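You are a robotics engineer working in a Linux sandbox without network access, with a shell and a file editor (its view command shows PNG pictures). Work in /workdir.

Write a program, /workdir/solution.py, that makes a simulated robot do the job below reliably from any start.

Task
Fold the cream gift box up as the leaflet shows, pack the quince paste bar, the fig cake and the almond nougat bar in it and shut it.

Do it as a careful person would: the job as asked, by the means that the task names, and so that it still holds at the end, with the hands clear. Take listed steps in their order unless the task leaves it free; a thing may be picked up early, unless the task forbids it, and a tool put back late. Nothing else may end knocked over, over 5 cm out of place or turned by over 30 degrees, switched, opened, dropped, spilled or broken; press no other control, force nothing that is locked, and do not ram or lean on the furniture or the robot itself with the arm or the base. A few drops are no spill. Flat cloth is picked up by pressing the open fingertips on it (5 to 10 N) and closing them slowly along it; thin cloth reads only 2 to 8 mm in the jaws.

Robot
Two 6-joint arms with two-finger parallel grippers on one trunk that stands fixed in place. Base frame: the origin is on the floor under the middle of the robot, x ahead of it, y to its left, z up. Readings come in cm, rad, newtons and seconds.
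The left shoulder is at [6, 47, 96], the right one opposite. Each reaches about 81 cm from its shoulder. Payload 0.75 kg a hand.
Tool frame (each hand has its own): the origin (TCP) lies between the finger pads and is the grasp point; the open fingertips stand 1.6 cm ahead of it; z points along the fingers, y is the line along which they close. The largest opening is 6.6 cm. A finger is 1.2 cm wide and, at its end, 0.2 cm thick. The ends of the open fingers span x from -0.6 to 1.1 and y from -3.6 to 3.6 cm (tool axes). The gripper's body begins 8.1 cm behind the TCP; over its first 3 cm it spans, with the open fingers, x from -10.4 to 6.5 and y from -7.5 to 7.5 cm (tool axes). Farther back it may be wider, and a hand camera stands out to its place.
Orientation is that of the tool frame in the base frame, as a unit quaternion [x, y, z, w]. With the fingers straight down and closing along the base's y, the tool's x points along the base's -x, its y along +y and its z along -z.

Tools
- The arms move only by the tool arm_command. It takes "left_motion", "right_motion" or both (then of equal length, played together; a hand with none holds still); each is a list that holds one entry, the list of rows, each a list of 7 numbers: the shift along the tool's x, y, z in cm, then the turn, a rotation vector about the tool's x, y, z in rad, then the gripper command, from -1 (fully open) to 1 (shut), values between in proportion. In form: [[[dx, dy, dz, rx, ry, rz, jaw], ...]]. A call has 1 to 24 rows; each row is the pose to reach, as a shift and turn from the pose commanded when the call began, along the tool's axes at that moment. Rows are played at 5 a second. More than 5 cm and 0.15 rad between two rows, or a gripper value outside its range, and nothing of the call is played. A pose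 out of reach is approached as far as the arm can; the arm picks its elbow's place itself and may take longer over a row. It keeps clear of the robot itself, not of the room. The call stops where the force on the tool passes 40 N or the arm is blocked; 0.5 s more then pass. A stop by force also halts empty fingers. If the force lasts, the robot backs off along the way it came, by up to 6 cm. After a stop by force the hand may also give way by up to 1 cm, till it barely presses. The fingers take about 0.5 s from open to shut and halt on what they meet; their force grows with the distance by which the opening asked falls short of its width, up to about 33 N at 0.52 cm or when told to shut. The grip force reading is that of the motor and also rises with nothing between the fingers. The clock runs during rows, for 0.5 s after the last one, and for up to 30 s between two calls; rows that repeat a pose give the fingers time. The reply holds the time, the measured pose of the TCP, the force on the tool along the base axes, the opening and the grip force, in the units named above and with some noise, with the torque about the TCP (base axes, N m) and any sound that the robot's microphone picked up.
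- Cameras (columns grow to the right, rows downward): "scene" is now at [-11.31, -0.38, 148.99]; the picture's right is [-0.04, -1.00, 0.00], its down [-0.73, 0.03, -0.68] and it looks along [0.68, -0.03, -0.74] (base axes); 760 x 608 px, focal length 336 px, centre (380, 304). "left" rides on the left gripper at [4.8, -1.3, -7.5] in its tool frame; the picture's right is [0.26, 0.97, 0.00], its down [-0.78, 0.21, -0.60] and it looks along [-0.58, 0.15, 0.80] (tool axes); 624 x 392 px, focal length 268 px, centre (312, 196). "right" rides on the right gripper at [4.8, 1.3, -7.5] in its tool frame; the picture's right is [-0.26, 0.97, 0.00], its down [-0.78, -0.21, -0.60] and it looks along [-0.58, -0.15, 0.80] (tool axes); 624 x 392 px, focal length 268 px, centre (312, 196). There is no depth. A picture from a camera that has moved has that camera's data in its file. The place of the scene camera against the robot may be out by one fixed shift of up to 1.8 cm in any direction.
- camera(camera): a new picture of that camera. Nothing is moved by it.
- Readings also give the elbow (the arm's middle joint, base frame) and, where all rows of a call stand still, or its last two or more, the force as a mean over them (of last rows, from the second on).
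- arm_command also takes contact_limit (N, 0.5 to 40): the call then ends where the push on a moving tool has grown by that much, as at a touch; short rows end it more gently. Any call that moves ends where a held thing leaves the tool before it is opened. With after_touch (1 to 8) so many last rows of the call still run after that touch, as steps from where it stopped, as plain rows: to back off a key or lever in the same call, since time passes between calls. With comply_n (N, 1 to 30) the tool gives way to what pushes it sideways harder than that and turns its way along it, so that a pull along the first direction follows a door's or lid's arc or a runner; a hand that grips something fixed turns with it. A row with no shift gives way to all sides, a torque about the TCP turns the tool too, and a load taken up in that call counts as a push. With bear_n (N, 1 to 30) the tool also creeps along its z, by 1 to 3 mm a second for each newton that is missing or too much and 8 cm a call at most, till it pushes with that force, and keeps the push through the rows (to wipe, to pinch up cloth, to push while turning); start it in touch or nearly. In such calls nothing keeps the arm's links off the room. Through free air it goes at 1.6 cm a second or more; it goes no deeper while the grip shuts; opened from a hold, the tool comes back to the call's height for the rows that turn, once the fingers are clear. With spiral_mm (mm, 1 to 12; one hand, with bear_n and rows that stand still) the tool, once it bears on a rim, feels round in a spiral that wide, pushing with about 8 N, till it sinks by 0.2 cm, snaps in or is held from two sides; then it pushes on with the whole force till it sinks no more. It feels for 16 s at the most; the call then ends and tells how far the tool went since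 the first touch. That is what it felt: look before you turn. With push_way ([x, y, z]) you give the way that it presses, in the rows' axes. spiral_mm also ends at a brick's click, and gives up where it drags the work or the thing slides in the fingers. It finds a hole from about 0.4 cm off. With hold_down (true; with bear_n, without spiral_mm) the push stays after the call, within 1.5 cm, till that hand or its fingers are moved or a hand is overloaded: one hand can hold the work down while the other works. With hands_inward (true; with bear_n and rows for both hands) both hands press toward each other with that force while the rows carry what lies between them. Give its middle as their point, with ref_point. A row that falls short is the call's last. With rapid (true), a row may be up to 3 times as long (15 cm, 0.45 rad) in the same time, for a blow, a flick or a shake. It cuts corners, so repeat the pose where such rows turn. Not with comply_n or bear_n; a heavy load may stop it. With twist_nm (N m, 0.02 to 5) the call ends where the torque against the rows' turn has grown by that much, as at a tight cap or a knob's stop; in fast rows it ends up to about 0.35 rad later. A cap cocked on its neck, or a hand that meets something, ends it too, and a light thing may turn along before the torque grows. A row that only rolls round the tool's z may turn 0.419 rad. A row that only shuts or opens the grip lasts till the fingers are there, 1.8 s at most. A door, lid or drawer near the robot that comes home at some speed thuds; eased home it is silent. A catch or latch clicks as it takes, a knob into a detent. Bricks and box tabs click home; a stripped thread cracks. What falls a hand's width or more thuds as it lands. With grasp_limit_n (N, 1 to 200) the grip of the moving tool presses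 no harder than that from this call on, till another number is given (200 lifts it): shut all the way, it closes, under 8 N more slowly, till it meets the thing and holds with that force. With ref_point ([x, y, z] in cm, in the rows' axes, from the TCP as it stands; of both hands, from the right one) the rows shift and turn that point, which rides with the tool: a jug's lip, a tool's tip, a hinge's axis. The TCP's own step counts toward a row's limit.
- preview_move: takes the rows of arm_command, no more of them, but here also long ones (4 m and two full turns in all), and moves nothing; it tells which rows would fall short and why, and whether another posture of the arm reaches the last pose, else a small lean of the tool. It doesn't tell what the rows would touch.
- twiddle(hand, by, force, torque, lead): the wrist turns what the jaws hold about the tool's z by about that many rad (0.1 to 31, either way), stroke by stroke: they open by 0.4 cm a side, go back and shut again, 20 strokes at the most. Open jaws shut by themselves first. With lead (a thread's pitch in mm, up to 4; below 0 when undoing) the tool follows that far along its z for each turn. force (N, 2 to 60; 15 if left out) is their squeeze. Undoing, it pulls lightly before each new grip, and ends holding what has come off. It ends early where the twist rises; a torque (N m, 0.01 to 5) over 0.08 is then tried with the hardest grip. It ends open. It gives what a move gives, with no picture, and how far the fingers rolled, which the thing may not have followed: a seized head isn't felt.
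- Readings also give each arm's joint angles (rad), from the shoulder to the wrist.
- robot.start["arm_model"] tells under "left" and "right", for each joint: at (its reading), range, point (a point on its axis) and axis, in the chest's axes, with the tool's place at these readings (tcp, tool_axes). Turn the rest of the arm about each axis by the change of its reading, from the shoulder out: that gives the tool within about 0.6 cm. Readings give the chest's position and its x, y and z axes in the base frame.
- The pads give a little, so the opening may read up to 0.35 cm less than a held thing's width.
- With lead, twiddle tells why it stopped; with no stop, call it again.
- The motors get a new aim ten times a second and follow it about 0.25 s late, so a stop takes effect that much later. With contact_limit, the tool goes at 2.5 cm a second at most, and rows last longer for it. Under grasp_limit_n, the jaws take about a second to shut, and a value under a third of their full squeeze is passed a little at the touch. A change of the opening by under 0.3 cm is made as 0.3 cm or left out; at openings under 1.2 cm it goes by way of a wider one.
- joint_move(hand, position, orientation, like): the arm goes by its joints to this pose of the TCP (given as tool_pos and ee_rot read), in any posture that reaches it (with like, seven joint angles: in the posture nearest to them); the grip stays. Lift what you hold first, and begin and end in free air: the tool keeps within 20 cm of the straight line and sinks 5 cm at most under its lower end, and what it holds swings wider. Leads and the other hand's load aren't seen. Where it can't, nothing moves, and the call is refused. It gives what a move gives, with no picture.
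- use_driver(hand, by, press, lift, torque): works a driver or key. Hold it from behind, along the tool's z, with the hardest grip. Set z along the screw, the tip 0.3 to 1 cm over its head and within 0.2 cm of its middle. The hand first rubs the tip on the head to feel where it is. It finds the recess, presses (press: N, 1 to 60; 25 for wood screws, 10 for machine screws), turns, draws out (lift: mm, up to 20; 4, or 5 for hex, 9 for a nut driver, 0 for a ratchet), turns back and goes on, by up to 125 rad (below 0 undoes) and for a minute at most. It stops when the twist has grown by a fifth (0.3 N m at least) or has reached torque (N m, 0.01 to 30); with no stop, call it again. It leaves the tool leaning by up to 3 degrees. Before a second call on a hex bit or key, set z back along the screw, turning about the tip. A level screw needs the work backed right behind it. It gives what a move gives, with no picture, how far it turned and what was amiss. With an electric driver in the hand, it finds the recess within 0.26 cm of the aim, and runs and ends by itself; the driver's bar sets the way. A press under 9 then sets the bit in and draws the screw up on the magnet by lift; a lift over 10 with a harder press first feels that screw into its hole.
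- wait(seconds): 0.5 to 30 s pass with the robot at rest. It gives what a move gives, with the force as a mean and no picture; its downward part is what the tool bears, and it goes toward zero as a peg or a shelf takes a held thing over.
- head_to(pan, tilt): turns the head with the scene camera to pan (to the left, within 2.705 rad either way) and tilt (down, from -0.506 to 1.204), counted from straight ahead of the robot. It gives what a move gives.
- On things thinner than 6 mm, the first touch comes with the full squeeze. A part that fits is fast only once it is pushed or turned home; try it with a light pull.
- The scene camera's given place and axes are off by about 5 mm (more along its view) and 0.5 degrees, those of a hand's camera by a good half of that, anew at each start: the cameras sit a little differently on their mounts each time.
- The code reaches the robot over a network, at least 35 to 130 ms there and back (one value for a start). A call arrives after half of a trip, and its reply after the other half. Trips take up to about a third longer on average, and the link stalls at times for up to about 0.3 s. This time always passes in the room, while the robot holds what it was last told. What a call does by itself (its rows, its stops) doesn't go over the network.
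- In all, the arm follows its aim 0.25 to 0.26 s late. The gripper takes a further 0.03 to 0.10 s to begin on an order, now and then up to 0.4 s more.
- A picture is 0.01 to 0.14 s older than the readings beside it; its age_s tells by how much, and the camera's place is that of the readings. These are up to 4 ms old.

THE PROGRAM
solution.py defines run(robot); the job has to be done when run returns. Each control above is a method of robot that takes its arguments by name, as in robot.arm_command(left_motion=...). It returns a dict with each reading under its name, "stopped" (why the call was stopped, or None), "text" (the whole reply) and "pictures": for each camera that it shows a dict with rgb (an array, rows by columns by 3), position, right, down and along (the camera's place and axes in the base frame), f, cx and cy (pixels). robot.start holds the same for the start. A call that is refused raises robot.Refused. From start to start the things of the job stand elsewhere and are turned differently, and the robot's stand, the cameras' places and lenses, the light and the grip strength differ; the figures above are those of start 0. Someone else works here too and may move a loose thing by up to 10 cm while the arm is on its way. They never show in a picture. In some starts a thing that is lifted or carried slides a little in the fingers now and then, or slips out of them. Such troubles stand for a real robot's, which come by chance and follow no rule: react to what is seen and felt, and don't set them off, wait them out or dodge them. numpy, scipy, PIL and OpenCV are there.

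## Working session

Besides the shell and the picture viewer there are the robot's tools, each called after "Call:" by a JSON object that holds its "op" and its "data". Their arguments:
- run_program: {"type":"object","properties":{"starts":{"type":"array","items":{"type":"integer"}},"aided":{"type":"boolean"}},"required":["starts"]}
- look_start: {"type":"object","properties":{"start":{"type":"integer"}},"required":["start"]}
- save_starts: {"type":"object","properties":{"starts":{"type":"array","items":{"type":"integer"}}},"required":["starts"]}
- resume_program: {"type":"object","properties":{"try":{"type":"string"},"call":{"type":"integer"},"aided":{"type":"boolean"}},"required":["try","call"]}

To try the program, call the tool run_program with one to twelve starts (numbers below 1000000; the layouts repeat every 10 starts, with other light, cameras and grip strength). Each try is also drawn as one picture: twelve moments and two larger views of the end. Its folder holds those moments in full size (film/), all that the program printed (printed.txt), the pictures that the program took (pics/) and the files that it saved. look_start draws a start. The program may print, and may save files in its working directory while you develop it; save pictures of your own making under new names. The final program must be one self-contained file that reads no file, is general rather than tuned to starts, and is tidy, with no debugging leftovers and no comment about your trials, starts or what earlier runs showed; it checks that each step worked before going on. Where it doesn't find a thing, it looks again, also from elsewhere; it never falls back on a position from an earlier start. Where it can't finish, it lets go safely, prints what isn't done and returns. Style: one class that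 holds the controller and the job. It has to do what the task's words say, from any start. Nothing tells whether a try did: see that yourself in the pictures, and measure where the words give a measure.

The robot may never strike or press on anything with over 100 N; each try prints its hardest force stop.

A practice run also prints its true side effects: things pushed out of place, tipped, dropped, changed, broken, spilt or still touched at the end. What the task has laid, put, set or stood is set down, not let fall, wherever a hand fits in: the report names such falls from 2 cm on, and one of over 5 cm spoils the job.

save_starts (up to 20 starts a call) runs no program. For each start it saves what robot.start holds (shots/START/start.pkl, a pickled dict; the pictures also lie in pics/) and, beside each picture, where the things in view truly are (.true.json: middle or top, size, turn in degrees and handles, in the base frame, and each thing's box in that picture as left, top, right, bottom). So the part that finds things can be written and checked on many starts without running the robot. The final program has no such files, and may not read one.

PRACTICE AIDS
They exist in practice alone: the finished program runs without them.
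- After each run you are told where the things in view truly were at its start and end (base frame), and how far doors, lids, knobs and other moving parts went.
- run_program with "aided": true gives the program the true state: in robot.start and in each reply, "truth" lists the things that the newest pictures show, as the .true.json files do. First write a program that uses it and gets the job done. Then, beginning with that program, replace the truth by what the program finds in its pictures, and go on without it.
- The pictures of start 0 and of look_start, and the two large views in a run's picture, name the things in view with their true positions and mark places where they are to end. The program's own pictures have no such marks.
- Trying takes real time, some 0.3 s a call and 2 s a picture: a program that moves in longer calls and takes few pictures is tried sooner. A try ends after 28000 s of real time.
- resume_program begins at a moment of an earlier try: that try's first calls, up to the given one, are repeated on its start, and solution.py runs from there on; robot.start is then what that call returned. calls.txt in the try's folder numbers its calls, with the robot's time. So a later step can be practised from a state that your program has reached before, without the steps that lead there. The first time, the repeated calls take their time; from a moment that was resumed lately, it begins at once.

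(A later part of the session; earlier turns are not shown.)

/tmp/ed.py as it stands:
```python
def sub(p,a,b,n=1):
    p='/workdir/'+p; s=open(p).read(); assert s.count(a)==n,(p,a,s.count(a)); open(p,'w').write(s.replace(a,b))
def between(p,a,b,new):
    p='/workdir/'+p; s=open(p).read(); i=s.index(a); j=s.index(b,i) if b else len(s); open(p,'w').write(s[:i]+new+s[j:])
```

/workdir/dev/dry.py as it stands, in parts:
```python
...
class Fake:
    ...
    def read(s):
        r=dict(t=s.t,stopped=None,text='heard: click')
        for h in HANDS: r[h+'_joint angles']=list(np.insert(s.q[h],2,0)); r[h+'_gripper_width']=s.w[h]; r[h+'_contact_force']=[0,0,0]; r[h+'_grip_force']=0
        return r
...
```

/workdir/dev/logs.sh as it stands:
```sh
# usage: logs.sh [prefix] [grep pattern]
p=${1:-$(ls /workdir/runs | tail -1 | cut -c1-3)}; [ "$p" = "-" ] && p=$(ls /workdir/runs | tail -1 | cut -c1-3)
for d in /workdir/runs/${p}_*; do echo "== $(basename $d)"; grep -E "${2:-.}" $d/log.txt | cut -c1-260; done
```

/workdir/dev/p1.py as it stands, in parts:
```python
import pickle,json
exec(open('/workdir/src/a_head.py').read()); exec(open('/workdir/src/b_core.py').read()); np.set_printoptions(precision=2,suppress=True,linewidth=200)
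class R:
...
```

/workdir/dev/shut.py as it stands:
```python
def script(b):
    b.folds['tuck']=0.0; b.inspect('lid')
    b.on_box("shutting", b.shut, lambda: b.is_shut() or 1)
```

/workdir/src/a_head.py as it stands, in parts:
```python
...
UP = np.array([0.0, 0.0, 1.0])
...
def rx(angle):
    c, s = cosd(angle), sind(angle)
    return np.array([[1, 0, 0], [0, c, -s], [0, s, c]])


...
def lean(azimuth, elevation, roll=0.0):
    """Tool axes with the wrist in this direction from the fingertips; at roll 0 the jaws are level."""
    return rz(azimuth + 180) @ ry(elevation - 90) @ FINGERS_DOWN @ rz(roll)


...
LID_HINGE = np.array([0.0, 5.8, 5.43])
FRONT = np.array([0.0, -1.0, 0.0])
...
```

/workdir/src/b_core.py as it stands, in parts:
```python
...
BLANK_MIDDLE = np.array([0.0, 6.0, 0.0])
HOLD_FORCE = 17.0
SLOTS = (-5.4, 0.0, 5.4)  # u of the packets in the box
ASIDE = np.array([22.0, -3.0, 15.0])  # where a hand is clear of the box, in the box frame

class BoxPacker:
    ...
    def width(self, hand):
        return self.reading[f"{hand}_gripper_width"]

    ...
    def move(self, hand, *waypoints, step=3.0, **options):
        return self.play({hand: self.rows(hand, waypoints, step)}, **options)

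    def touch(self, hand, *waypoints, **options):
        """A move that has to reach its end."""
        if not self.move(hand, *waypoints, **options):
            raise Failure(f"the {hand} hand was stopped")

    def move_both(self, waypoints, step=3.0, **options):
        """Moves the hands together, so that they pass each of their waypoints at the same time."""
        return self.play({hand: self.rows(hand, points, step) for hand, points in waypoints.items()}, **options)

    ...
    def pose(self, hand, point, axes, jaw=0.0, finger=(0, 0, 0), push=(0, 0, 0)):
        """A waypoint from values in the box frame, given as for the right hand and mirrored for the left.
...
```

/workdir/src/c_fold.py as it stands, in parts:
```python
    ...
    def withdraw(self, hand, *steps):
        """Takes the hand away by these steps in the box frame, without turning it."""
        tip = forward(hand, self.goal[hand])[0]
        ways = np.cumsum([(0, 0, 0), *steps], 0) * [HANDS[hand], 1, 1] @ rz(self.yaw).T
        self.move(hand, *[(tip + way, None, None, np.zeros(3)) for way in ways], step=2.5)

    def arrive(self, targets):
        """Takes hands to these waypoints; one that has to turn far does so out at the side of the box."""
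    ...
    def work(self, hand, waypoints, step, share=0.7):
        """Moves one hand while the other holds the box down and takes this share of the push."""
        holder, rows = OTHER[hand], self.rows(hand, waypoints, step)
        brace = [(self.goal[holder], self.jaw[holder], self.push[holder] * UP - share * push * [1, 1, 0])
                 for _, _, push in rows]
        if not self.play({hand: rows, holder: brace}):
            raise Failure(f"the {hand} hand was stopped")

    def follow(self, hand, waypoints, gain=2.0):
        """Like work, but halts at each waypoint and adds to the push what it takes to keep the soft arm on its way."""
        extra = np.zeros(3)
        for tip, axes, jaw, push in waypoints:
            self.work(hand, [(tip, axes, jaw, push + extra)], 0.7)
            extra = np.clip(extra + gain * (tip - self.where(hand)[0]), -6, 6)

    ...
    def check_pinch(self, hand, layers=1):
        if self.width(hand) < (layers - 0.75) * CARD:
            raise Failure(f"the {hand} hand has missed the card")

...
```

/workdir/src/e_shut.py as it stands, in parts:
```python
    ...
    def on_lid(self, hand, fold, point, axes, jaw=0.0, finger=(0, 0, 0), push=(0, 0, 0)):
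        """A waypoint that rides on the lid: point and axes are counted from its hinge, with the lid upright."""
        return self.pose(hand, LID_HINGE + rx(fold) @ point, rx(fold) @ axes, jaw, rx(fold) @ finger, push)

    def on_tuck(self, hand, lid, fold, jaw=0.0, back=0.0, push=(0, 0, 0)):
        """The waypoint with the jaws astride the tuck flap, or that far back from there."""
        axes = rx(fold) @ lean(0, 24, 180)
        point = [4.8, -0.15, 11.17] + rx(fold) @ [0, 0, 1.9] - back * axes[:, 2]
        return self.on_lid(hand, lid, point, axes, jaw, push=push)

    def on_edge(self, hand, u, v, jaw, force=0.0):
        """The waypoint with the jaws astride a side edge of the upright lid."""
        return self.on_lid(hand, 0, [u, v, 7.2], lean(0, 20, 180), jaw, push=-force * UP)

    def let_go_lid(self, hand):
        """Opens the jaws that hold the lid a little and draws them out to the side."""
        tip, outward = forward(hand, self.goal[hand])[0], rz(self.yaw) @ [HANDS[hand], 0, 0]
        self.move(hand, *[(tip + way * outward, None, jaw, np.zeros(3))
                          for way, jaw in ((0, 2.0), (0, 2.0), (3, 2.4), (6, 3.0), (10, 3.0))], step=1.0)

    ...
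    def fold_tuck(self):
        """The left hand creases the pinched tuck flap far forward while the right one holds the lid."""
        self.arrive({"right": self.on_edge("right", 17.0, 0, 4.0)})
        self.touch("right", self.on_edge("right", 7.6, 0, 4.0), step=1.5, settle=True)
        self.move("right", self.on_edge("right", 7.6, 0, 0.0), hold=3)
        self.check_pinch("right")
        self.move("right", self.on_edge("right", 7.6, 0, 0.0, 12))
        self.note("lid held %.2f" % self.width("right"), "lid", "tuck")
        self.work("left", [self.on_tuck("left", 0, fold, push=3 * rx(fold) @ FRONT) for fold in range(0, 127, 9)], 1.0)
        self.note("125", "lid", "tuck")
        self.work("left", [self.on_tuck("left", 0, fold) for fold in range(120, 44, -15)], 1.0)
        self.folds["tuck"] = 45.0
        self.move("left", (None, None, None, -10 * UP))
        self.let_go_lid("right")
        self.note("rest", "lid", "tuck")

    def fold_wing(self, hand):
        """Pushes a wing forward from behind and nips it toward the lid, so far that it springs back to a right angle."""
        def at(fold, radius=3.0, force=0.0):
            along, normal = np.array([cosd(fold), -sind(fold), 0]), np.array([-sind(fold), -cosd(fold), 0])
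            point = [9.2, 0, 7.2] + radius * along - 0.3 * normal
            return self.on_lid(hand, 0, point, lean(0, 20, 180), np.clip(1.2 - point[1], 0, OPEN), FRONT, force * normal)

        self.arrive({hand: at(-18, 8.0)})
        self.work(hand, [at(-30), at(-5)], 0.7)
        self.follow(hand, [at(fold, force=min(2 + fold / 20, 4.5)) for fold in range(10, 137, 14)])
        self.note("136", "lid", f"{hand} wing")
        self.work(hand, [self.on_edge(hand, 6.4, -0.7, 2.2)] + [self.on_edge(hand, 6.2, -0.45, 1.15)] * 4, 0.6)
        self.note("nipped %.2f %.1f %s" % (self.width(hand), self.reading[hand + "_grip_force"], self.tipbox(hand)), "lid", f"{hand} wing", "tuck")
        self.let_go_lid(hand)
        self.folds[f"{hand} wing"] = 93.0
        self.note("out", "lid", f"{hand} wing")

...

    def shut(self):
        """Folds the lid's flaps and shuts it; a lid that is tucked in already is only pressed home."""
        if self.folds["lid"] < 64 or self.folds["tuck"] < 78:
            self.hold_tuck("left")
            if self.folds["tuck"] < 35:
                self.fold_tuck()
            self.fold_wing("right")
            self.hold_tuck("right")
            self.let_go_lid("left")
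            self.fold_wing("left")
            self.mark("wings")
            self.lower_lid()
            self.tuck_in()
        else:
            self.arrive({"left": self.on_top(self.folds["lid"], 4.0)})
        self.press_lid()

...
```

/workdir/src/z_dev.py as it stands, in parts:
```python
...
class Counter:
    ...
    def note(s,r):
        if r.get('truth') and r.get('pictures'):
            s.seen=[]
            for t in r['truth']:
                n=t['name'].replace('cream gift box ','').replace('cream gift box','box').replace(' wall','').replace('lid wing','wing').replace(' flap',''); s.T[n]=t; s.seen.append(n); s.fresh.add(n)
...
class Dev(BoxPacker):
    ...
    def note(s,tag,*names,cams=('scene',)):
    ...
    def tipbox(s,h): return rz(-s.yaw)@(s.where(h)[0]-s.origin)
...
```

Call:
{"op": "resume_program", "data": {"try": "076_start18", "call": 497, "aided": true}}

```text
start 18: the program ran to its end; ended at 957 s after 114 calls; force stops 0; side effects: none; picture: runs/079_start18/film.png
truly, at the start (base frame, cm): cream gift box middle [35.8, -1.9, 74.1], turned -126.0 degrees; quince paste bar middle [28.2, 29.0, 75.0], turned -36.0 degrees; cream gift box inside top [36.2, -2.1, 74.3], turned -126.0 degrees; fig cake middle [62.7, 31.8, 75.0], turned -33.0 degrees; almond nougat bar middle [37.6, -28.0, 75.0], turned 18.0 degrees; cream gift box left front ear middle [36.4, 13.1, 74.1], turned to -0.0 degrees (shut 90.0, open 0.0); cream gift box left inner wall middle [46.9, 13.5, 74.1], turned to 0.0 degrees (shut 90.0, open 0.0); cream gift box left wall top middle [45.2, 11.1, 74.1], turned to 0.0 degrees (shut 90.0, open 0.0); cream gift box left outer wall middle [43.4, 8.7, 74.1], turned to -0.0 degrees (shut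 90.0, open 0.0); cream gift box front wall middle [29.0, 3.0, 74.1], turned to 0.0 degrees (shut 90.0, open 0.0); cream gift box right outer wall middle [28.3, -12.4, 74.1], turned to -0.0 degrees (shut 90.0, open 0.0); cream gift box right front ear middle [21.8, -7.2, 74.1], turned to -0.0 degrees (shut 90.0, open 0.0); cream gift box left back ear middle [49.9, 3.4, 74.1], turned to 0.0 degrees (shut 90.0, open 0.0); cream gift box right wall top middle [26.5, -14.9, 74.1], turned to 0.0 degrees (shut 90.0, open 0.0); cream gift box right inner wall middle [24.8, -17.2, 74.1], turned to 0.0 degrees (shut 90.0, open 0.0); cream gift box right back ear middle [35.2, -16.9, 74.1], turned to 0.0 degrees (shut 90.0, open 0.0)
truly, at the end (base frame, cm): cream gift box middle [40.1, 0.7, 74.1], turned -79.0 degrees; quince paste bar middle [39.0, 6.5, 75.3], turned 10.0 degrees; cream gift box inside top [40.5, 0.8, 74.3], turned -79.0 degrees; fig cake middle [40.0, 1.8, 75.3], turned -169.0 degrees; almond nougat bar middle [41.4, -4.0, 75.3], turned 12.0 degrees; cream gift box left lid wing middle [38.2, 9.7, 81.4], turned to 92.6 degrees (shut 90.0, open 0.0); cream gift box left wall top middle [38.1, 10.6, 79.5], turned to 80.1 degrees (shut 90.0, open 0.0); cream gift box left outer wall middle [38.1, 10.9, 76.8], turned to 89.6 degrees (shut 90.0, open 0.0); cream gift box left inner wall middle [38.2, 10.2, 77.0], turned to 99.0 degrees (shut 90.0, open 0.0); cream gift box right lid wing middle [41.8, -8.2, 81.4], turned to 92.0 degrees (shut 90.0, open 0.0); cream gift box right wall top middle [42.1, -9.1, 79.5], turned to 80.8 degrees (shut 90.0, open 0.0); cream gift box right outer wall middle [42.2, -9.4, 76.8], turned to 89.6 degrees (shut 90.0, open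 0.0); cream gift box right inner wall middle [42.0, -8.7, 77.0], turned to 98.3 degrees (shut 90.0, open 0.0); cream gift box tuck flap middle [34.8, -0.3, 85.6], turned to 53.4 degrees (shut 90.0, open 0.0); cream gift box lid middle [41.3, 1.0, 82.8], turned to 51.3 degrees (shut 90.0, open 0.0); cream gift box front wall middle [34.5, -0.4, 76.8], turned to 90.9 degrees (shut 90.0, open 0.0)
truly, parts that move: cream gift box left front ear turns from 90 (shut) to 0 (open) degrees: -0 at the start, -2.7 to 147.4 on the way, 89.5 at the end; cream gift box left inner wall turns from 90 (shut) to 0 (open) degrees: 0 at the start, 0 to 111.3 on the way, 99 at the end; cream gift box left wall top turns from 90 (shut) to 0 (open) degrees: 0 at the start, 0 to 98.1 on the way, 80.1 at the end; cream gift box left outer wall turns from 90 (shut) to 0 (open) degrees: -0 at the start, -0 to 90.6 on the way, 89.6 at the end; cream gift box front wall turns from 90 (shut) to 0 (open) degrees: 0 at the start, 0 to 137.4 on the way, 90.9 at the end; cream gift box right outer wall turns from 90 (shut) to 0 (open) degrees: -0 at the start, -0 to 90.5 on the way, 89.6 at the end; cream gift box right front ear turns from 90 (shut) to 0 (open) degrees: -0 at the start, -2.3 to 153.7 on the way, 89.5 at the end; cream gift box left back ear turns from 90 (shut) to 0 (open) degrees: 0 at the start, -4.9 to 153.4 on the way, 89.5 at the end
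```

```bash
cd /workdir; sh dev/logs.sh
```

```text
== 079_start18
#503 785s    INSPECT at [36.7  0.1] err [0.41 0.23] 0.6 front:88/? back:88/? lid:3/?
#511 800s    pinched 0.17 lid:3 tuck:0 box [36.3, -0.1, 74.1] -91.0 F [-2  0  1] [-1  1 -1]
#513 803s    held lid:1 tuck:-1 Lwing:17 box [36.2, -0.1, 74.1] -91.0 F [-1 -5 13] [-1  0 -2]
#521 817s    lid held 0.17 lid:0 tuck:0 box [36.2, -0.1, 74.2] -91.0 F [ 0 -1 11] [ 4 -4 14]
#524 825s    125 lid:2 tuck:123 box [36.3, -0.1, 74.2] -90.0 F [-4 -8 11] [ 0  0 12]
#528 834s    rest lid:1 tuck:45 box [36.2, -0.1, 74.1] -90.0 F [2 1 3] [-2  6 -5]
#541 849s    136 lid:0 Rwing:156 box [35.9, 0.1, 74.1] -93.0 F [-3  0  5] [ 6 -6  3]
#543 851s    nipped 1.15 0.1 [ 6.27  5.14 12.42] lid:0 Rwing:167 tuck:46 box [36.1, 0.0, 74.1] -92.0 F [1 3 2] [ 5 -6  2]
#545 855s    out lid:0 Rwing:92 box [36.1, 0.1, 74.1] -92.0 F [2 1 3] [-2  6 -5]
#549 861s    confirm bare 0.07
#552 864s    pinched 0.20 lid:0 tuck:45 box [36.1, 0.0, 74.2] -92.0 F [0 1 5] [ 2 -2  0]
#554 867s    held lid:0 tuck:45 Lwing:-2 box [36.1, 0.0, 74.1] -91.0 F [1 1 2] [0 0 9]
#570 891s    136 lid:0 Lwing:152 box [35.9, -0.1, 74.2] -90.0 F [-5 -7  2] [1 0 9]
#572 893s    nipped 1.20 0.6 [-6.25  5.39 12.5 ] lid:0 Lwing:172 tuck:46 box [35.9, 0.0, 74.1] -90.0 F [-5 -7  4] [-2  0  9]
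#574 896s    out lid:0 Lwing:93 box [35.9, 0.0, 74.1] -90.0 F [ 2  7 -5] [-1  0  9]
#574 896s MARK wings
#576 901s    half lid:51 tuck:45 Lwing:93 Rwing:92 box [36.4, 0.0, 74.1] -89.0 F [ 2  5 -5] [ 1 -2  7]
#584 918s    right out [-2.36 -0.23 11.5 ] lid:48 tuck:51 box [36.4, 0.0, 74.1] -89.0 F [0 0 4] [-3  2 -1]
#590 930s    touch [-2.44 -0.33 11.3 ] lid:49 tuck:51 box [36.4, 0.0, 74.1] -89.0 F [0 0 2] [0 0 2]
#592 934s    bent [-2.21 -0.7  11.32] lid:58 tuck:73 box [38.9, 0.5, 74.1] -78.0 F [0 1 3] [ 7 -5  3]
#594 936s    61 [-2.09 -2.64  9.45] lid:71 tuck:67 box [39.5, 0.6, 74.1] -77.0 F [0 2 4] [ 0 -1  5]
#596 939s    70 [-2.27 -3.21  8.12] [-2.5  -1.97  8.95] lid:76 tuck:67 box [39.5, 0.7, 74.1] -77.0 F [1 1 4] [ 0 -1  4]
#599 943s    right off lid:75 tuck:65 box [39.6, 0.7, 74.1] -77.0 F [ 0 -2  2] [-8  1 -3]
#601 946s    90 lid:86 tuck:54 box [40.1, 0.7, 74.1] -78.0 F [-3 -2 10] [-6  1 -3]
#603 948s    home lid:86 tuck:49 box [40.1, 0.7, 74.2] -78.0 F [ 3 -1 16] [-6  2 -2]
#605 950s    free lid:51 tuck:53 Lwing:93 Rwing:92 box [40.1, 0.7, 74.1] -79.0 F [ 6  5 -4] [-5  0 -3]
#611 956s    INSPECT at [40.5  1.1] err [0.39 0.43] 0.4 front:88/91 back:88/? lid:55/51 tuck:52/53
#611 956s MARK shutting
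```

```bash
cd /workdir; python3 - <<'E'
exec(open('/tmp/ed.py').read())
between('src/e_shut.py','''    def on_edge''','''    def let_go_lid''','''    def on_edge(self, hand, lid, u, jaw, push=(0, 0, 0)):
        """The waypoint with the jaws astride a side edge of the lid; when nearly shut, they nip it with the rear finger on it."""
        return self.on_lid(hand, lid, [u, 0 if jaw > 3 else -0.6 * jaw, 7.2], lean(0, 20, 180), jaw, push=push)

''')
between('src/e_shut.py','''        self.arrive({"right": self.on_edge''','''        self.note("lid held''','''        self.arrive({"right": self.on_edge("right", 0, 17.0, 4.0)})
        self.touch("right", self.on_edge("right", 0, 7.6, 4.0), step=1.5, settle=True)
        self.move("right", self.on_edge("right", 0, 7.6, 0.0), hold=3)
        self.check_pinch("right")
        self.move("right", (None, None, None, -12 * UP))
''')
between('src/e_shut.py','''        self.follow(hand, [at(fold, force=min''','''    def shut''','''        self.follow(hand, [at(fold, force=min(2 + fold / 20, 4.5)) for fold in range(10, 123, 14)])
        self.note("122", "lid", f"{hand} wing")
        self.work(hand, [self.on_edge(hand, 0, 6.8, 2.6)] + [self.on_edge(hand, 0, 6.2, NIP)] * 4, 0.6)
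        self.note("nipped %.2f %.1f %s" % (self.width(hand), self.reading[hand + "_grip_force"], self.tipbox(hand)), "lid", f"{hand} wing", "tuck")
        self.folds[f"{hand} wing"] = 93.0

    def lower_lid(self):
        """Swings the lid half shut with both hands; the wings come down inside the side walls."""
        self.move_both({"right": [self.on_tuck("right", lid, 45 + lid / 6, push=-10 * UP) for lid in range(0, 46, 5)],
                        "left": [self.on_edge("left", lid, 6.2, NIP) for lid in range(0, 46, 5)]}, step=9.0)
        self.folds.update(lid=45.0, tuck=52.0)
        self.note("half", "lid", "tuck", "left wing", "right wing")
        self.let_go_lid("right")
        self.note(f"right out {self.tipbox('left')}", "lid", "tuck")

    def on_top(self, lid, above=0.0, force=0.0):
        return self.pose("right", LID_HINGE + rx(lid) @ [0, 0.5 + above, 9.6], lean(-85, 47), push=-force * UP)

    def tuck_in(self):
        """The left hand lowers the lid while the right one holds the tuck flap in, so that it passes behind the front wall."""
        def behind(lid, fold, radius=3.2, force=0.0):
            point = LID_HINGE + rx(lid) @ [-3.0, 0, 11.17] + rx(lid + fold) @ [0, 0.45, radius]
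            return self.pose("right", point, lean(-85, 47), push=force * rx(lid + fold) @ FRONT)

        def both(steps):
            self.move_both({"right": [behind(lid, fold, np.interp(lid, (60, 71), (3.2, 2.6)), 7) for lid, fold in steps],
                            "left": [self.on_edge("left", lid, 6.2, NIP, -5 * UP - 5 * rx(lid + fold) @ FRONT) for lid, fold in steps]},
                           step=9.0)

        self.arrive({"right": behind(45, 15, 5.5)})
        self.move("right", behind(45, 30, 3.6), behind(45, 50), step=0.8)
        self.note("touch", "lid", "tuck")
        both([(45, fold) for fold in range(55, 121, 5)])
        self.note(f"bent {self.tipbox('left')}", "lid", "tuck", "left wing")
        both([(lid, 120) for lid in range(47, 62, 2)])
        self.note("61", "lid", "tuck")
        both([(lid, 120) for lid in range(62, 71)])
        self.note("70", "lid", "tuck", "left wing")
        self.move_both({"right": [behind(70, 100, 2.4), behind(70, 65, 2.2), behind(70, 10, 2.0), self.on_top(70, 1.8), self.on_top(70)],
                        "left": [self.on_edge("left", 70, 6.2, NIP, -5 * UP)]}, step=0.8)
        self.note("on top", "lid", "tuck")
        self.let_go_lid("left")
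        self.note("left out", "lid", "tuck", "left wing")
        self.folds.update(lid=70.0, tuck=103.0)

    def press_lid(self):
        """Presses the tucked-in lid home."""
        self.move("right", *[self.on_top(lid, force=4) for lid in np.linspace(self.folds["lid"], 90, 3)], step=0.4)
        self.note("90", "lid", "tuck")
        self.move("right", self.on_top(90, force=18), hold=2)
        self.note("home", "lid", "tuck")
        self.withdraw("right", (0, 0, 3), (0, 0, 6))
        self.folds.update(lid=90.0, tuck=90.0)
        self.note("free", "lid", "tuck", "left wing", "right wing")

''')
sub('src/e_shut.py','''            self.fold_wing("right")
''','''            self.fold_wing("right")
            self.let_go_lid("right")
            self.note("out", "right wing")
''')
sub('src/e_shut.py','''{"left": self.on_top(self.folds''','''{"right": self.on_top(self.folds''')
sub('src/b_core.py','''HOLD_FORCE = 17.0
''','''HOLD_FORCE = 17.0
NIP = 1.15  # the opening that holds a wing against the lid without flattening its crease
''')
E
python3 dev/mk.py dev/shut.py 076_start18 packing; FAR=62.5 PARKED=2 ONLY='JOINT|d405|rail|cam|platform|body' sh dev/d.sh
```

```text
076_start18 call 497
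dry ok, calls 143 time 147
tuck_in/both L.rail|table:0.3
shut/tuck_in L.rail|table:0.3
tuck_in/let_go_lid L.rail|table:0.3
shut/press_lid L.rail|table:0.3
press_lid/withdraw L.rail|table:0.3
```

Call:
{"op": "resume_program", "data": {"try": "076_start18", "call": 497, "aided": true}}

```text
start 18: the program ran to its end; ended at 947 s after 105 calls; force stops 0; side effects: none; picture: runs/080_start18/film.png
truly, at the start (base frame, cm): cream gift box middle [35.8, -1.9, 74.1], turned -126.0 degrees; quince paste bar middle [28.2, 29.0, 75.0], turned -36.0 degrees; cream gift box inside top [36.2, -2.1, 74.3], turned -126.0 degrees; fig cake middle [62.7, 31.8, 75.0], turned -33.0 degrees; almond nougat bar middle [37.6, -28.0, 75.0], turned 18.0 degrees; cream gift box left front ear middle [36.4, 13.1, 74.1], turned to -0.0 degrees (shut 90.0, open 0.0); cream gift box left inner wall middle [46.9, 13.5, 74.1], turned to 0.0 degrees (shut 90.0, open 0.0); cream gift box left wall top middle [45.2, 11.1, 74.1], turned to 0.0 degrees (shut 90.0, open 0.0); cream gift box left outer wall middle [43.4, 8.7, 74.1], turned to -0.0 degrees (shut 90.0, open 0.0); cream gift box front wall middle [29.0, 3.0, 74.1], turned to 0.0 degrees (shut 90.0, open 0.0); cream gift box right outer wall middle [28.3, -12.4, 74.1], turned to -0.0 degrees (shut 90.0, open 0.0); cream gift box right front ear middle [21.8, -7.2, 74.1], turned to -0.0 degrees (shut 90.0, open 0.0); cream gift box left back ear middle [49.9, 3.4, 74.1], turned to 0.0 degrees (shut 90.0, open 0.0); cream gift box right wall top middle [26.5, -14.9, 74.1], turned to 0.0 degrees (shut 90.0, open 0.0); cream gift box right inner wall middle [24.8, -17.2, 74.1], turned to 0.0 degrees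 (shut 90.0, open 0.0); cream gift box right back ear middle [35.2, -16.9, 74.1], turned to 0.0 degrees (shut 90.0, open 0.0)
truly, at the end (base frame, cm): cream gift box middle [39.8, 2.5, 74.1], turned -80.0 degrees; quince paste bar middle [39.0, 8.0, 75.3], turned 5.0 degrees; cream gift box inside top [40.2, 2.6, 74.3], turned -80.0 degrees; fig cake middle [39.4, 3.1, 75.3], turned -173.0 degrees; almond nougat bar middle [40.4, -3.1, 75.3], turned 9.0 degrees; cream gift box left lid wing middle [38.4, 11.2, 81.8], turned to 102.4 degrees (shut 90.0, open 0.0); cream gift box left wall top middle [38.1, 12.4, 79.5], turned to 80.6 degrees (shut 90.0, open 0.0); cream gift box left outer wall middle [38.0, 12.7, 76.8], turned to 89.6 degrees (shut 90.0, open 0.0); cream gift box left inner wall middle [38.1, 12.0, 77.0], turned to 98.6 degrees (shut 90.0, open 0.0); cream gift box right lid wing middle [41.6, -6.5, 81.8], turned to 89.2 degrees (shut 90.0, open 0.0); cream gift box right wall top middle [41.6, -7.3, 79.5], turned to 80.8 degrees (shut 90.0, open 0.0); cream gift box tuck flap middle [35.0, 1.7, 85.9], turned to 63.3 degrees (shut 90.0, open 0.0); cream gift box right outer wall middle [41.7, -7.6, 76.8], turned to 89.5 degrees (shut 90.0, open 0.0); cream gift box lid middle [41.3, 2.8, 83.1], turned to 47.7 degrees (shut 90.0, open 0.0); cream gift box right inner wall middle [41.6, -6.9, 77.0], turned to 98.3 degrees (shut 90.0, open 0.0); cream gift box front wall middle [34.2, 1.5, 76.8], turned to 90.3 degrees (shut 90.0, open 0.0)
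truly, parts that move: cream gift box left front ear turns from 90 (shut) to 0 (open) degrees: -0 at the start, -0 to 90.2 on the way, 89.5 at the end; cream gift box left inner wall turns from 90 (shut) to 0 (open) degrees: 0 at the start, 0 to 99.1 on the way, 98.6 at the end; cream gift box left wall top turns from 90 (shut) to 0 (open) degrees: 0 at the start, 0 to 80.6 on the way, 80.6 at the end; cream gift box left outer wall turns from 90 (shut) to 0 (open) degrees: -0 at the start, -0 to 90.6 on the way, 89.6 at the end; cream gift box front wall turns from 90 (shut) to 0 (open) degrees: 0 at the start, 0 to 90.4 on the way, 90.3 at the end; cream gift box right outer wall turns from 90 (shut) to 0 (open) degrees: -0 at the start, -0 to 89.5 on the way, 89.5 at the end; cream gift box right front ear turns from 90 (shut) to 0 (open) degrees: -0 at the start, -0 to 89.5 on the way, 89.5 at the end; cream gift box left back ear turns from 90 (shut) to 0 (open) degrees: 0 at the start, 0 to 90.3 on the way, 89.5 at the end
```

```bash
cd /workdir; sh dev/logs.sh | tail -n +7
```

```text
#528 834s    rest lid:1 tuck:45 box [36.2, -0.1, 74.1] -90.0 F [1 2 2] [-2  6 -5]
#540 849s    122 lid:1 Rwing:142 box [35.9, 0.1, 74.1] -93.0 F [-2  1  3] [ 3 -3  2]
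#542 852s    nipped 1.20 0.1 [ 6.23  4.97 12.39] lid:0 Rwing:164 tuck:46 box [36.0, 0.1, 74.2] -92.0 F [1 2 4] [ 4 -5  2]
#544 855s    out Rwing:89 box [36.0, 0.1, 74.1] -92.0 F [1 1 3] [-3  7 -5]
#548 861s    confirm bare 0.07
#551 865s    pinched 0.20 lid:0 tuck:46 box [36.1, 0.1, 74.2] -92.0 F [0 1 5] [ 6 -4  3]
#553 867s    held lid:0 tuck:46 Lwing:-2 box [36.1, 0.2, 74.1] -92.0 F [1 2 3] [ 7 -6 12]
#568 891s    122 lid:-2 Lwing:138 box [35.8, 0.1, 74.1] -89.0 F [-5 -6  3] [ 2  0 12]
#570 894s    nipped 1.15 1.4 [-6.24  5.04 12.4 ] lid:-2 Lwing:168 tuck:49 box [35.8, 0.1, 74.2] -89.0 F [-4 -5  3] [ 0  0 11]
#570 894s MARK wings
#572 897s    half lid:49 tuck:47 Lwing:169 Rwing:89 box [36.5, 0.4, 74.1] -88.0 F [1 1 1] [ 1 -1  8]
#574 900s    right out [-6.36  0.22  9.92] lid:45 tuck:55 box [36.5, 0.4, 74.1] -88.0 F [0 2 1] [-3  1 -1]
#580 913s    touch lid:46 tuck:55 box [36.5, 0.4, 74.1] -88.0 F [1 2 1] [-1  0  2]
   #581 TEXT ['stopped in row 14 (left hand): the held thing left the tool; the commanded pose is now the measured one']
#582 917s    bent [-6.49  0.05  9.52] lid:53 tuck:87 Lwing:171 box [37.3, 0.7, 74.1] -85.0 F [0 0 1] [ 4 -2  2]
#584 920s    61 lid:70 tuck:80 box [38.7, 1.2, 74.1] -80.0 F [ 0  8 13] [ 2 -4  6]
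#586 923s    70 lid:72 tuck:87 Lwing:171 box [39.2, 1.0, 74.1] -78.0 F [-10  -3  26] [ 0 -4  4]
#588 927s    on top lid:71 tuck:63 box [39.2, 0.9, 74.1] -78.0 F [-11  -6  21] [-1  0  3]
#590 930s    left out lid:65 tuck:63 Lwing:102 box [39.2, 2.1, 74.1] -79.0 F [ 2  3 -5] [0 0 3]
#592 933s    90 lid:80 tuck:64 box [39.2, 2.2, 74.1] -79.0 F [ 1  3 -4] [-1  0  5]
#594 935s    home lid:82 tuck:66 box [39.2, 2.2, 74.1] -79.0 F [ 2  1 -5] [-1  0  3]
#596 938s    free lid:48 tuck:63 Lwing:102 Rwing:89 box [39.8, 2.5, 74.1] -80.0 F [ 1  2 -4] [ 0  0 -4]
#602 946s    INSPECT at [40.2  2.8] err [0.45 0.3 ] 0.1 front:88/90 back:88/? Lwing:93/102 lid:51/48 tuck:59/63
#602 946s MARK shutting
```

```bash
cd /workdir && ls && wc -l src/* && cat src/e_shut.py
```

```text
dev
pics
runs
shots
solution.py
src
start0
v
  395 src/a_head.py
  439 src/b_core.py
  435 src/c_fold.py
  173 src/d_pack.py
  139 src/e_shut.py
   65 src/f_job.py
  109 src/z_dev.py
 1755 total

    # ---------------------------------------------------------------------------------- shutting

    def on_lid(self, hand, fold, point, axes, jaw=0.0, finger=(0, 0, 0), push=(0, 0, 0)):
        """A waypoint that rides on the lid: point and axes are counted from its hinge, with the lid upright."""
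        return self.pose(hand, LID_HINGE + rx(fold) @ point, rx(fold) @ axes, jaw, rx(fold) @ finger, push)

    def on_tuck(self, hand, lid, fold, jaw=0.0, back=0.0, push=(0, 0, 0)):
        """The waypoint with the jaws astride the tuck flap, or that far back from there."""
        axes = rx(fold) @ lean(0, 24, 180)
        point = [4.8, -0.15, 11.17] + rx(fold) @ [0, 0, 1.9] - back * axes[:, 2]
        return self.on_lid(hand, lid, point, axes, jaw, push=push)

    def on_edge(self, hand, lid, u, jaw, push=(0, 0, 0)):
        """The waypoint with the jaws astride a side edge of the lid; when nearly shut, they nip it with the rear finger on it."""
        return self.on_lid(hand, lid, [u, 0 if jaw > 3 else -0.6 * jaw, 7.2], lean(0, 20, 180), jaw, push=push)

    def let_go_lid(self, hand):
        """Opens the jaws that hold the lid a little and draws them out to the side."""
        tip, outward = forward(hand, self.goal[hand])[0], rz(self.yaw) @ [HANDS[hand], 0, 0]
        self.move(hand, *[(tip + way * outward, None, jaw, np.zeros(3))
                          for way, jaw in ((0, 2.0), (0, 2.0), (3, 2.4), (6, 3.0), (10, 3.0))], step=1.0)

    def hold_tuck(self, hand):
        """Pinches the tuck flap, sets the lid upright by it and holds the box down."""
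        lid, fold = self.folds["lid"], self.folds["tuck"]
        self.arrive({hand: self.on_tuck(hand, lid, fold, 4.5, 8.0)})
        self.confirm()
        self.touch(hand, self.on_tuck(hand, lid, fold, 4.5), step=1.5, settle=True)
        self.move(hand, self.on_tuck(hand, lid, fold), hold=3)
        self.note("pinched %.2f" % self.width(hand), "lid", "tuck")
        self.check_pinch(hand)
        self.move(hand, *[self.on_tuck(hand, part * lid, fold, push=-10 * (1 - part) * UP)
                          for part in np.linspace(1, 0, 7)], step=1.0)
        self.folds["lid"] = 0.0
        self.note("held", "lid", "tuck", "left wing")

    def fold_tuck(self):
        """The left hand creases the pinched tuck flap far forward while the right one holds the lid."""
        self.arrive({"right": self.on_edge("right", 0, 17.0, 4.0)})
        self.touch("right", self.on_edge("right", 0, 7.6, 4.0), step=1.5, settle=True)
        self.move("right", self.on_edge("right", 0, 7.6, 0.0), hold=3)
        self.check_pinch("right")
        self.move("right", (None, None, None, -12 * UP))
        self.note("lid held %.2f" % self.width("right"), "lid", "tuck")
        self.work("left", [self.on_tuck("left", 0, fold, push=3 * rx(fold) @ FRONT) for fold in range(0, 127, 9)], 1.0)
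        self.note("125", "lid", "tuck")
        self.work("left", [self.on_tuck("left", 0, fold) for fold in range(120, 44, -15)], 1.0)
        self.folds["tuck"] = 45.0
        self.move("left", (None, None, None, -10 * UP))
        self.let_go_lid("right")
        self.note("rest", "lid", "tuck")

    def fold_wing(self, hand):
        """Pushes a wing forward from behind and nips it toward the lid, so far that it springs back to a right angle."""
        def at(fold, radius=3.0, force=0.0):
            along, normal = np.array([cosd(fold), -sind(fold), 0]), np.array([-sind(fold), -cosd(fold), 0])
            point = [9.2, 0, 7.2] + radius * along - 0.3 * normal
            return self.on_lid(hand, 0, point, lean(0, 20, 180), np.clip(1.2 - point[1], 0, OPEN), FRONT, force * normal)

        self.arrive({hand: at(-18, 8.0)})
        self.work(hand, [at(-30), at(-5)], 0.7)
        self.follow(hand, [at(fold, force=min(2 + fold / 20, 4.5)) for fold in range(10, 123, 14)])
        self.note("122", "lid", f"{hand} wing")
        self.work(hand, [self.on_edge(hand, 0, 6.8, 2.6)] + [self.on_edge(hand, 0, 6.2, NIP)] * 4, 0.6)
        self.note("nipped %.2f %.1f %s" % (self.width(hand), self.reading[hand + "_grip_force"], self.tipbox(hand)), "lid", f"{hand} wing", "tuck")
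        self.folds[f"{hand} wing"] = 93.0

    def lower_lid(self):
        """Swings the lid half shut with both hands; the wings come down inside the side walls."""
        self.move_both({"right": [self.on_tuck("right", lid, 45 + lid / 6, push=-10 * UP) for lid in range(0, 46, 5)],
                        "left": [self.on_edge("left", lid, 6.2, NIP) for lid in range(0, 46, 5)]}, step=9.0)
        self.folds.update(lid=45.0, tuck=52.0)
        self.note("half", "lid", "tuck", "left wing", "right wing")
        self.let_go_lid("right")
        self.note(f"right out {self.tipbox('left')}", "lid", "tuck")

    def on_top(self, lid, above=0.0, force=0.0):
        return self.pose("right", LID_HINGE + rx(lid) @ [0, 0.5 + above, 9.6], lean(-85, 47), push=-force * UP)

    def tuck_in(self):
        """The left hand lowers the lid while the right one holds the tuck flap in, so that it passes behind the front wall."""
        def behind(lid, fold, radius=3.2, force=0.0):
            point = LID_HINGE + rx(lid) @ [-3.0, 0, 11.17] + rx(lid + fold) @ [0, 0.45, radius]
            return self.pose("right", point, lean(-85, 47), push=force * rx(lid + fold) @ FRONT)

        def both(steps):
            self.move_both({"right": [behind(lid, fold, np.interp(lid, (60, 71), (3.2, 2.6)), 7) for lid, fold in steps],
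                            "left": [self.on_edge("left", lid, 6.2, NIP, -5 * UP - 5 * rx(lid + fold) @ FRONT) for lid, fold in steps]},
                           step=9.0)

        self.arrive({"right": behind(45, 15, 5.5)})
        self.move("right", behind(45, 30, 3.6), behind(45, 50), step=0.8)
        self.note("touch", "lid", "tuck")
        both([(45, fold) for fold in range(55, 121, 5)])
        self.note(f"bent {self.tipbox('left')}", "lid", "tuck", "left wing")
        both([(lid, 120) for lid in range(47, 62, 2)])
        self.note("61", "lid", "tuck")
        both([(lid, 120) for lid in range(62, 71)])
        self.note("70", "lid", "tuck", "left wing")
        self.move_both({"right": [behind(70, 100, 2.4), behind(70, 65, 2.2), behind(70, 10, 2.0), self.on_top(70, 1.8), self.on_top(70)],
                        "left": [self.on_edge("left", 70, 6.2, NIP, -5 * UP)]}, step=0.8)
        self.note("on top", "lid", "tuck")
        self.let_go_lid("left")
        self.note("left out", "lid", "tuck", "left wing")
        self.folds.update(lid=70.0, tuck=103.0)

    def press_lid(self):
        """Presses the tucked-in lid home."""
        self.move("right", *[self.on_top(lid, force=4) for lid in np.linspace(self.folds["lid"], 90, 3)], step=0.4)
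        self.note("90", "lid", "tuck")
        self.move("right", self.on_top(90, force=18), hold=2)
        self.note("home", "lid", "tuck")
        self.withdraw("right", (0, 0, 3), (0, 0, 6))
        self.folds.update(lid=90.0, tuck=90.0)
        self.note("free", "lid", "tuck", "left wing", "right wing")

    def shut(self):
        """Folds the lid's flaps and shuts it; a lid that is tucked in already is only pressed home."""
        if self.folds["lid"] < 64 or self.folds["tuck"] < 78:
            self.hold_tuck("left")
            if self.folds["tuck"] < 35:
                self.fold_tuck()
            self.fold_wing("right")
            self.let_go_lid("right")
            self.note("out", "right wing")
            self.hold_tuck("right")
            self.let_go_lid("left")
            self.fold_wing("left")
            self.mark("wings")
            self.lower_lid()
            self.tuck_in()
        else:
            self.arrive({"right": self.on_top(self.folds["lid"], 4.0)})
        self.press_lid()

    def is_shut(self):
        self.inspect("lid", "tuck")
        return self.folds["lid"] > 83 and self.folds["tuck"] > 76
```

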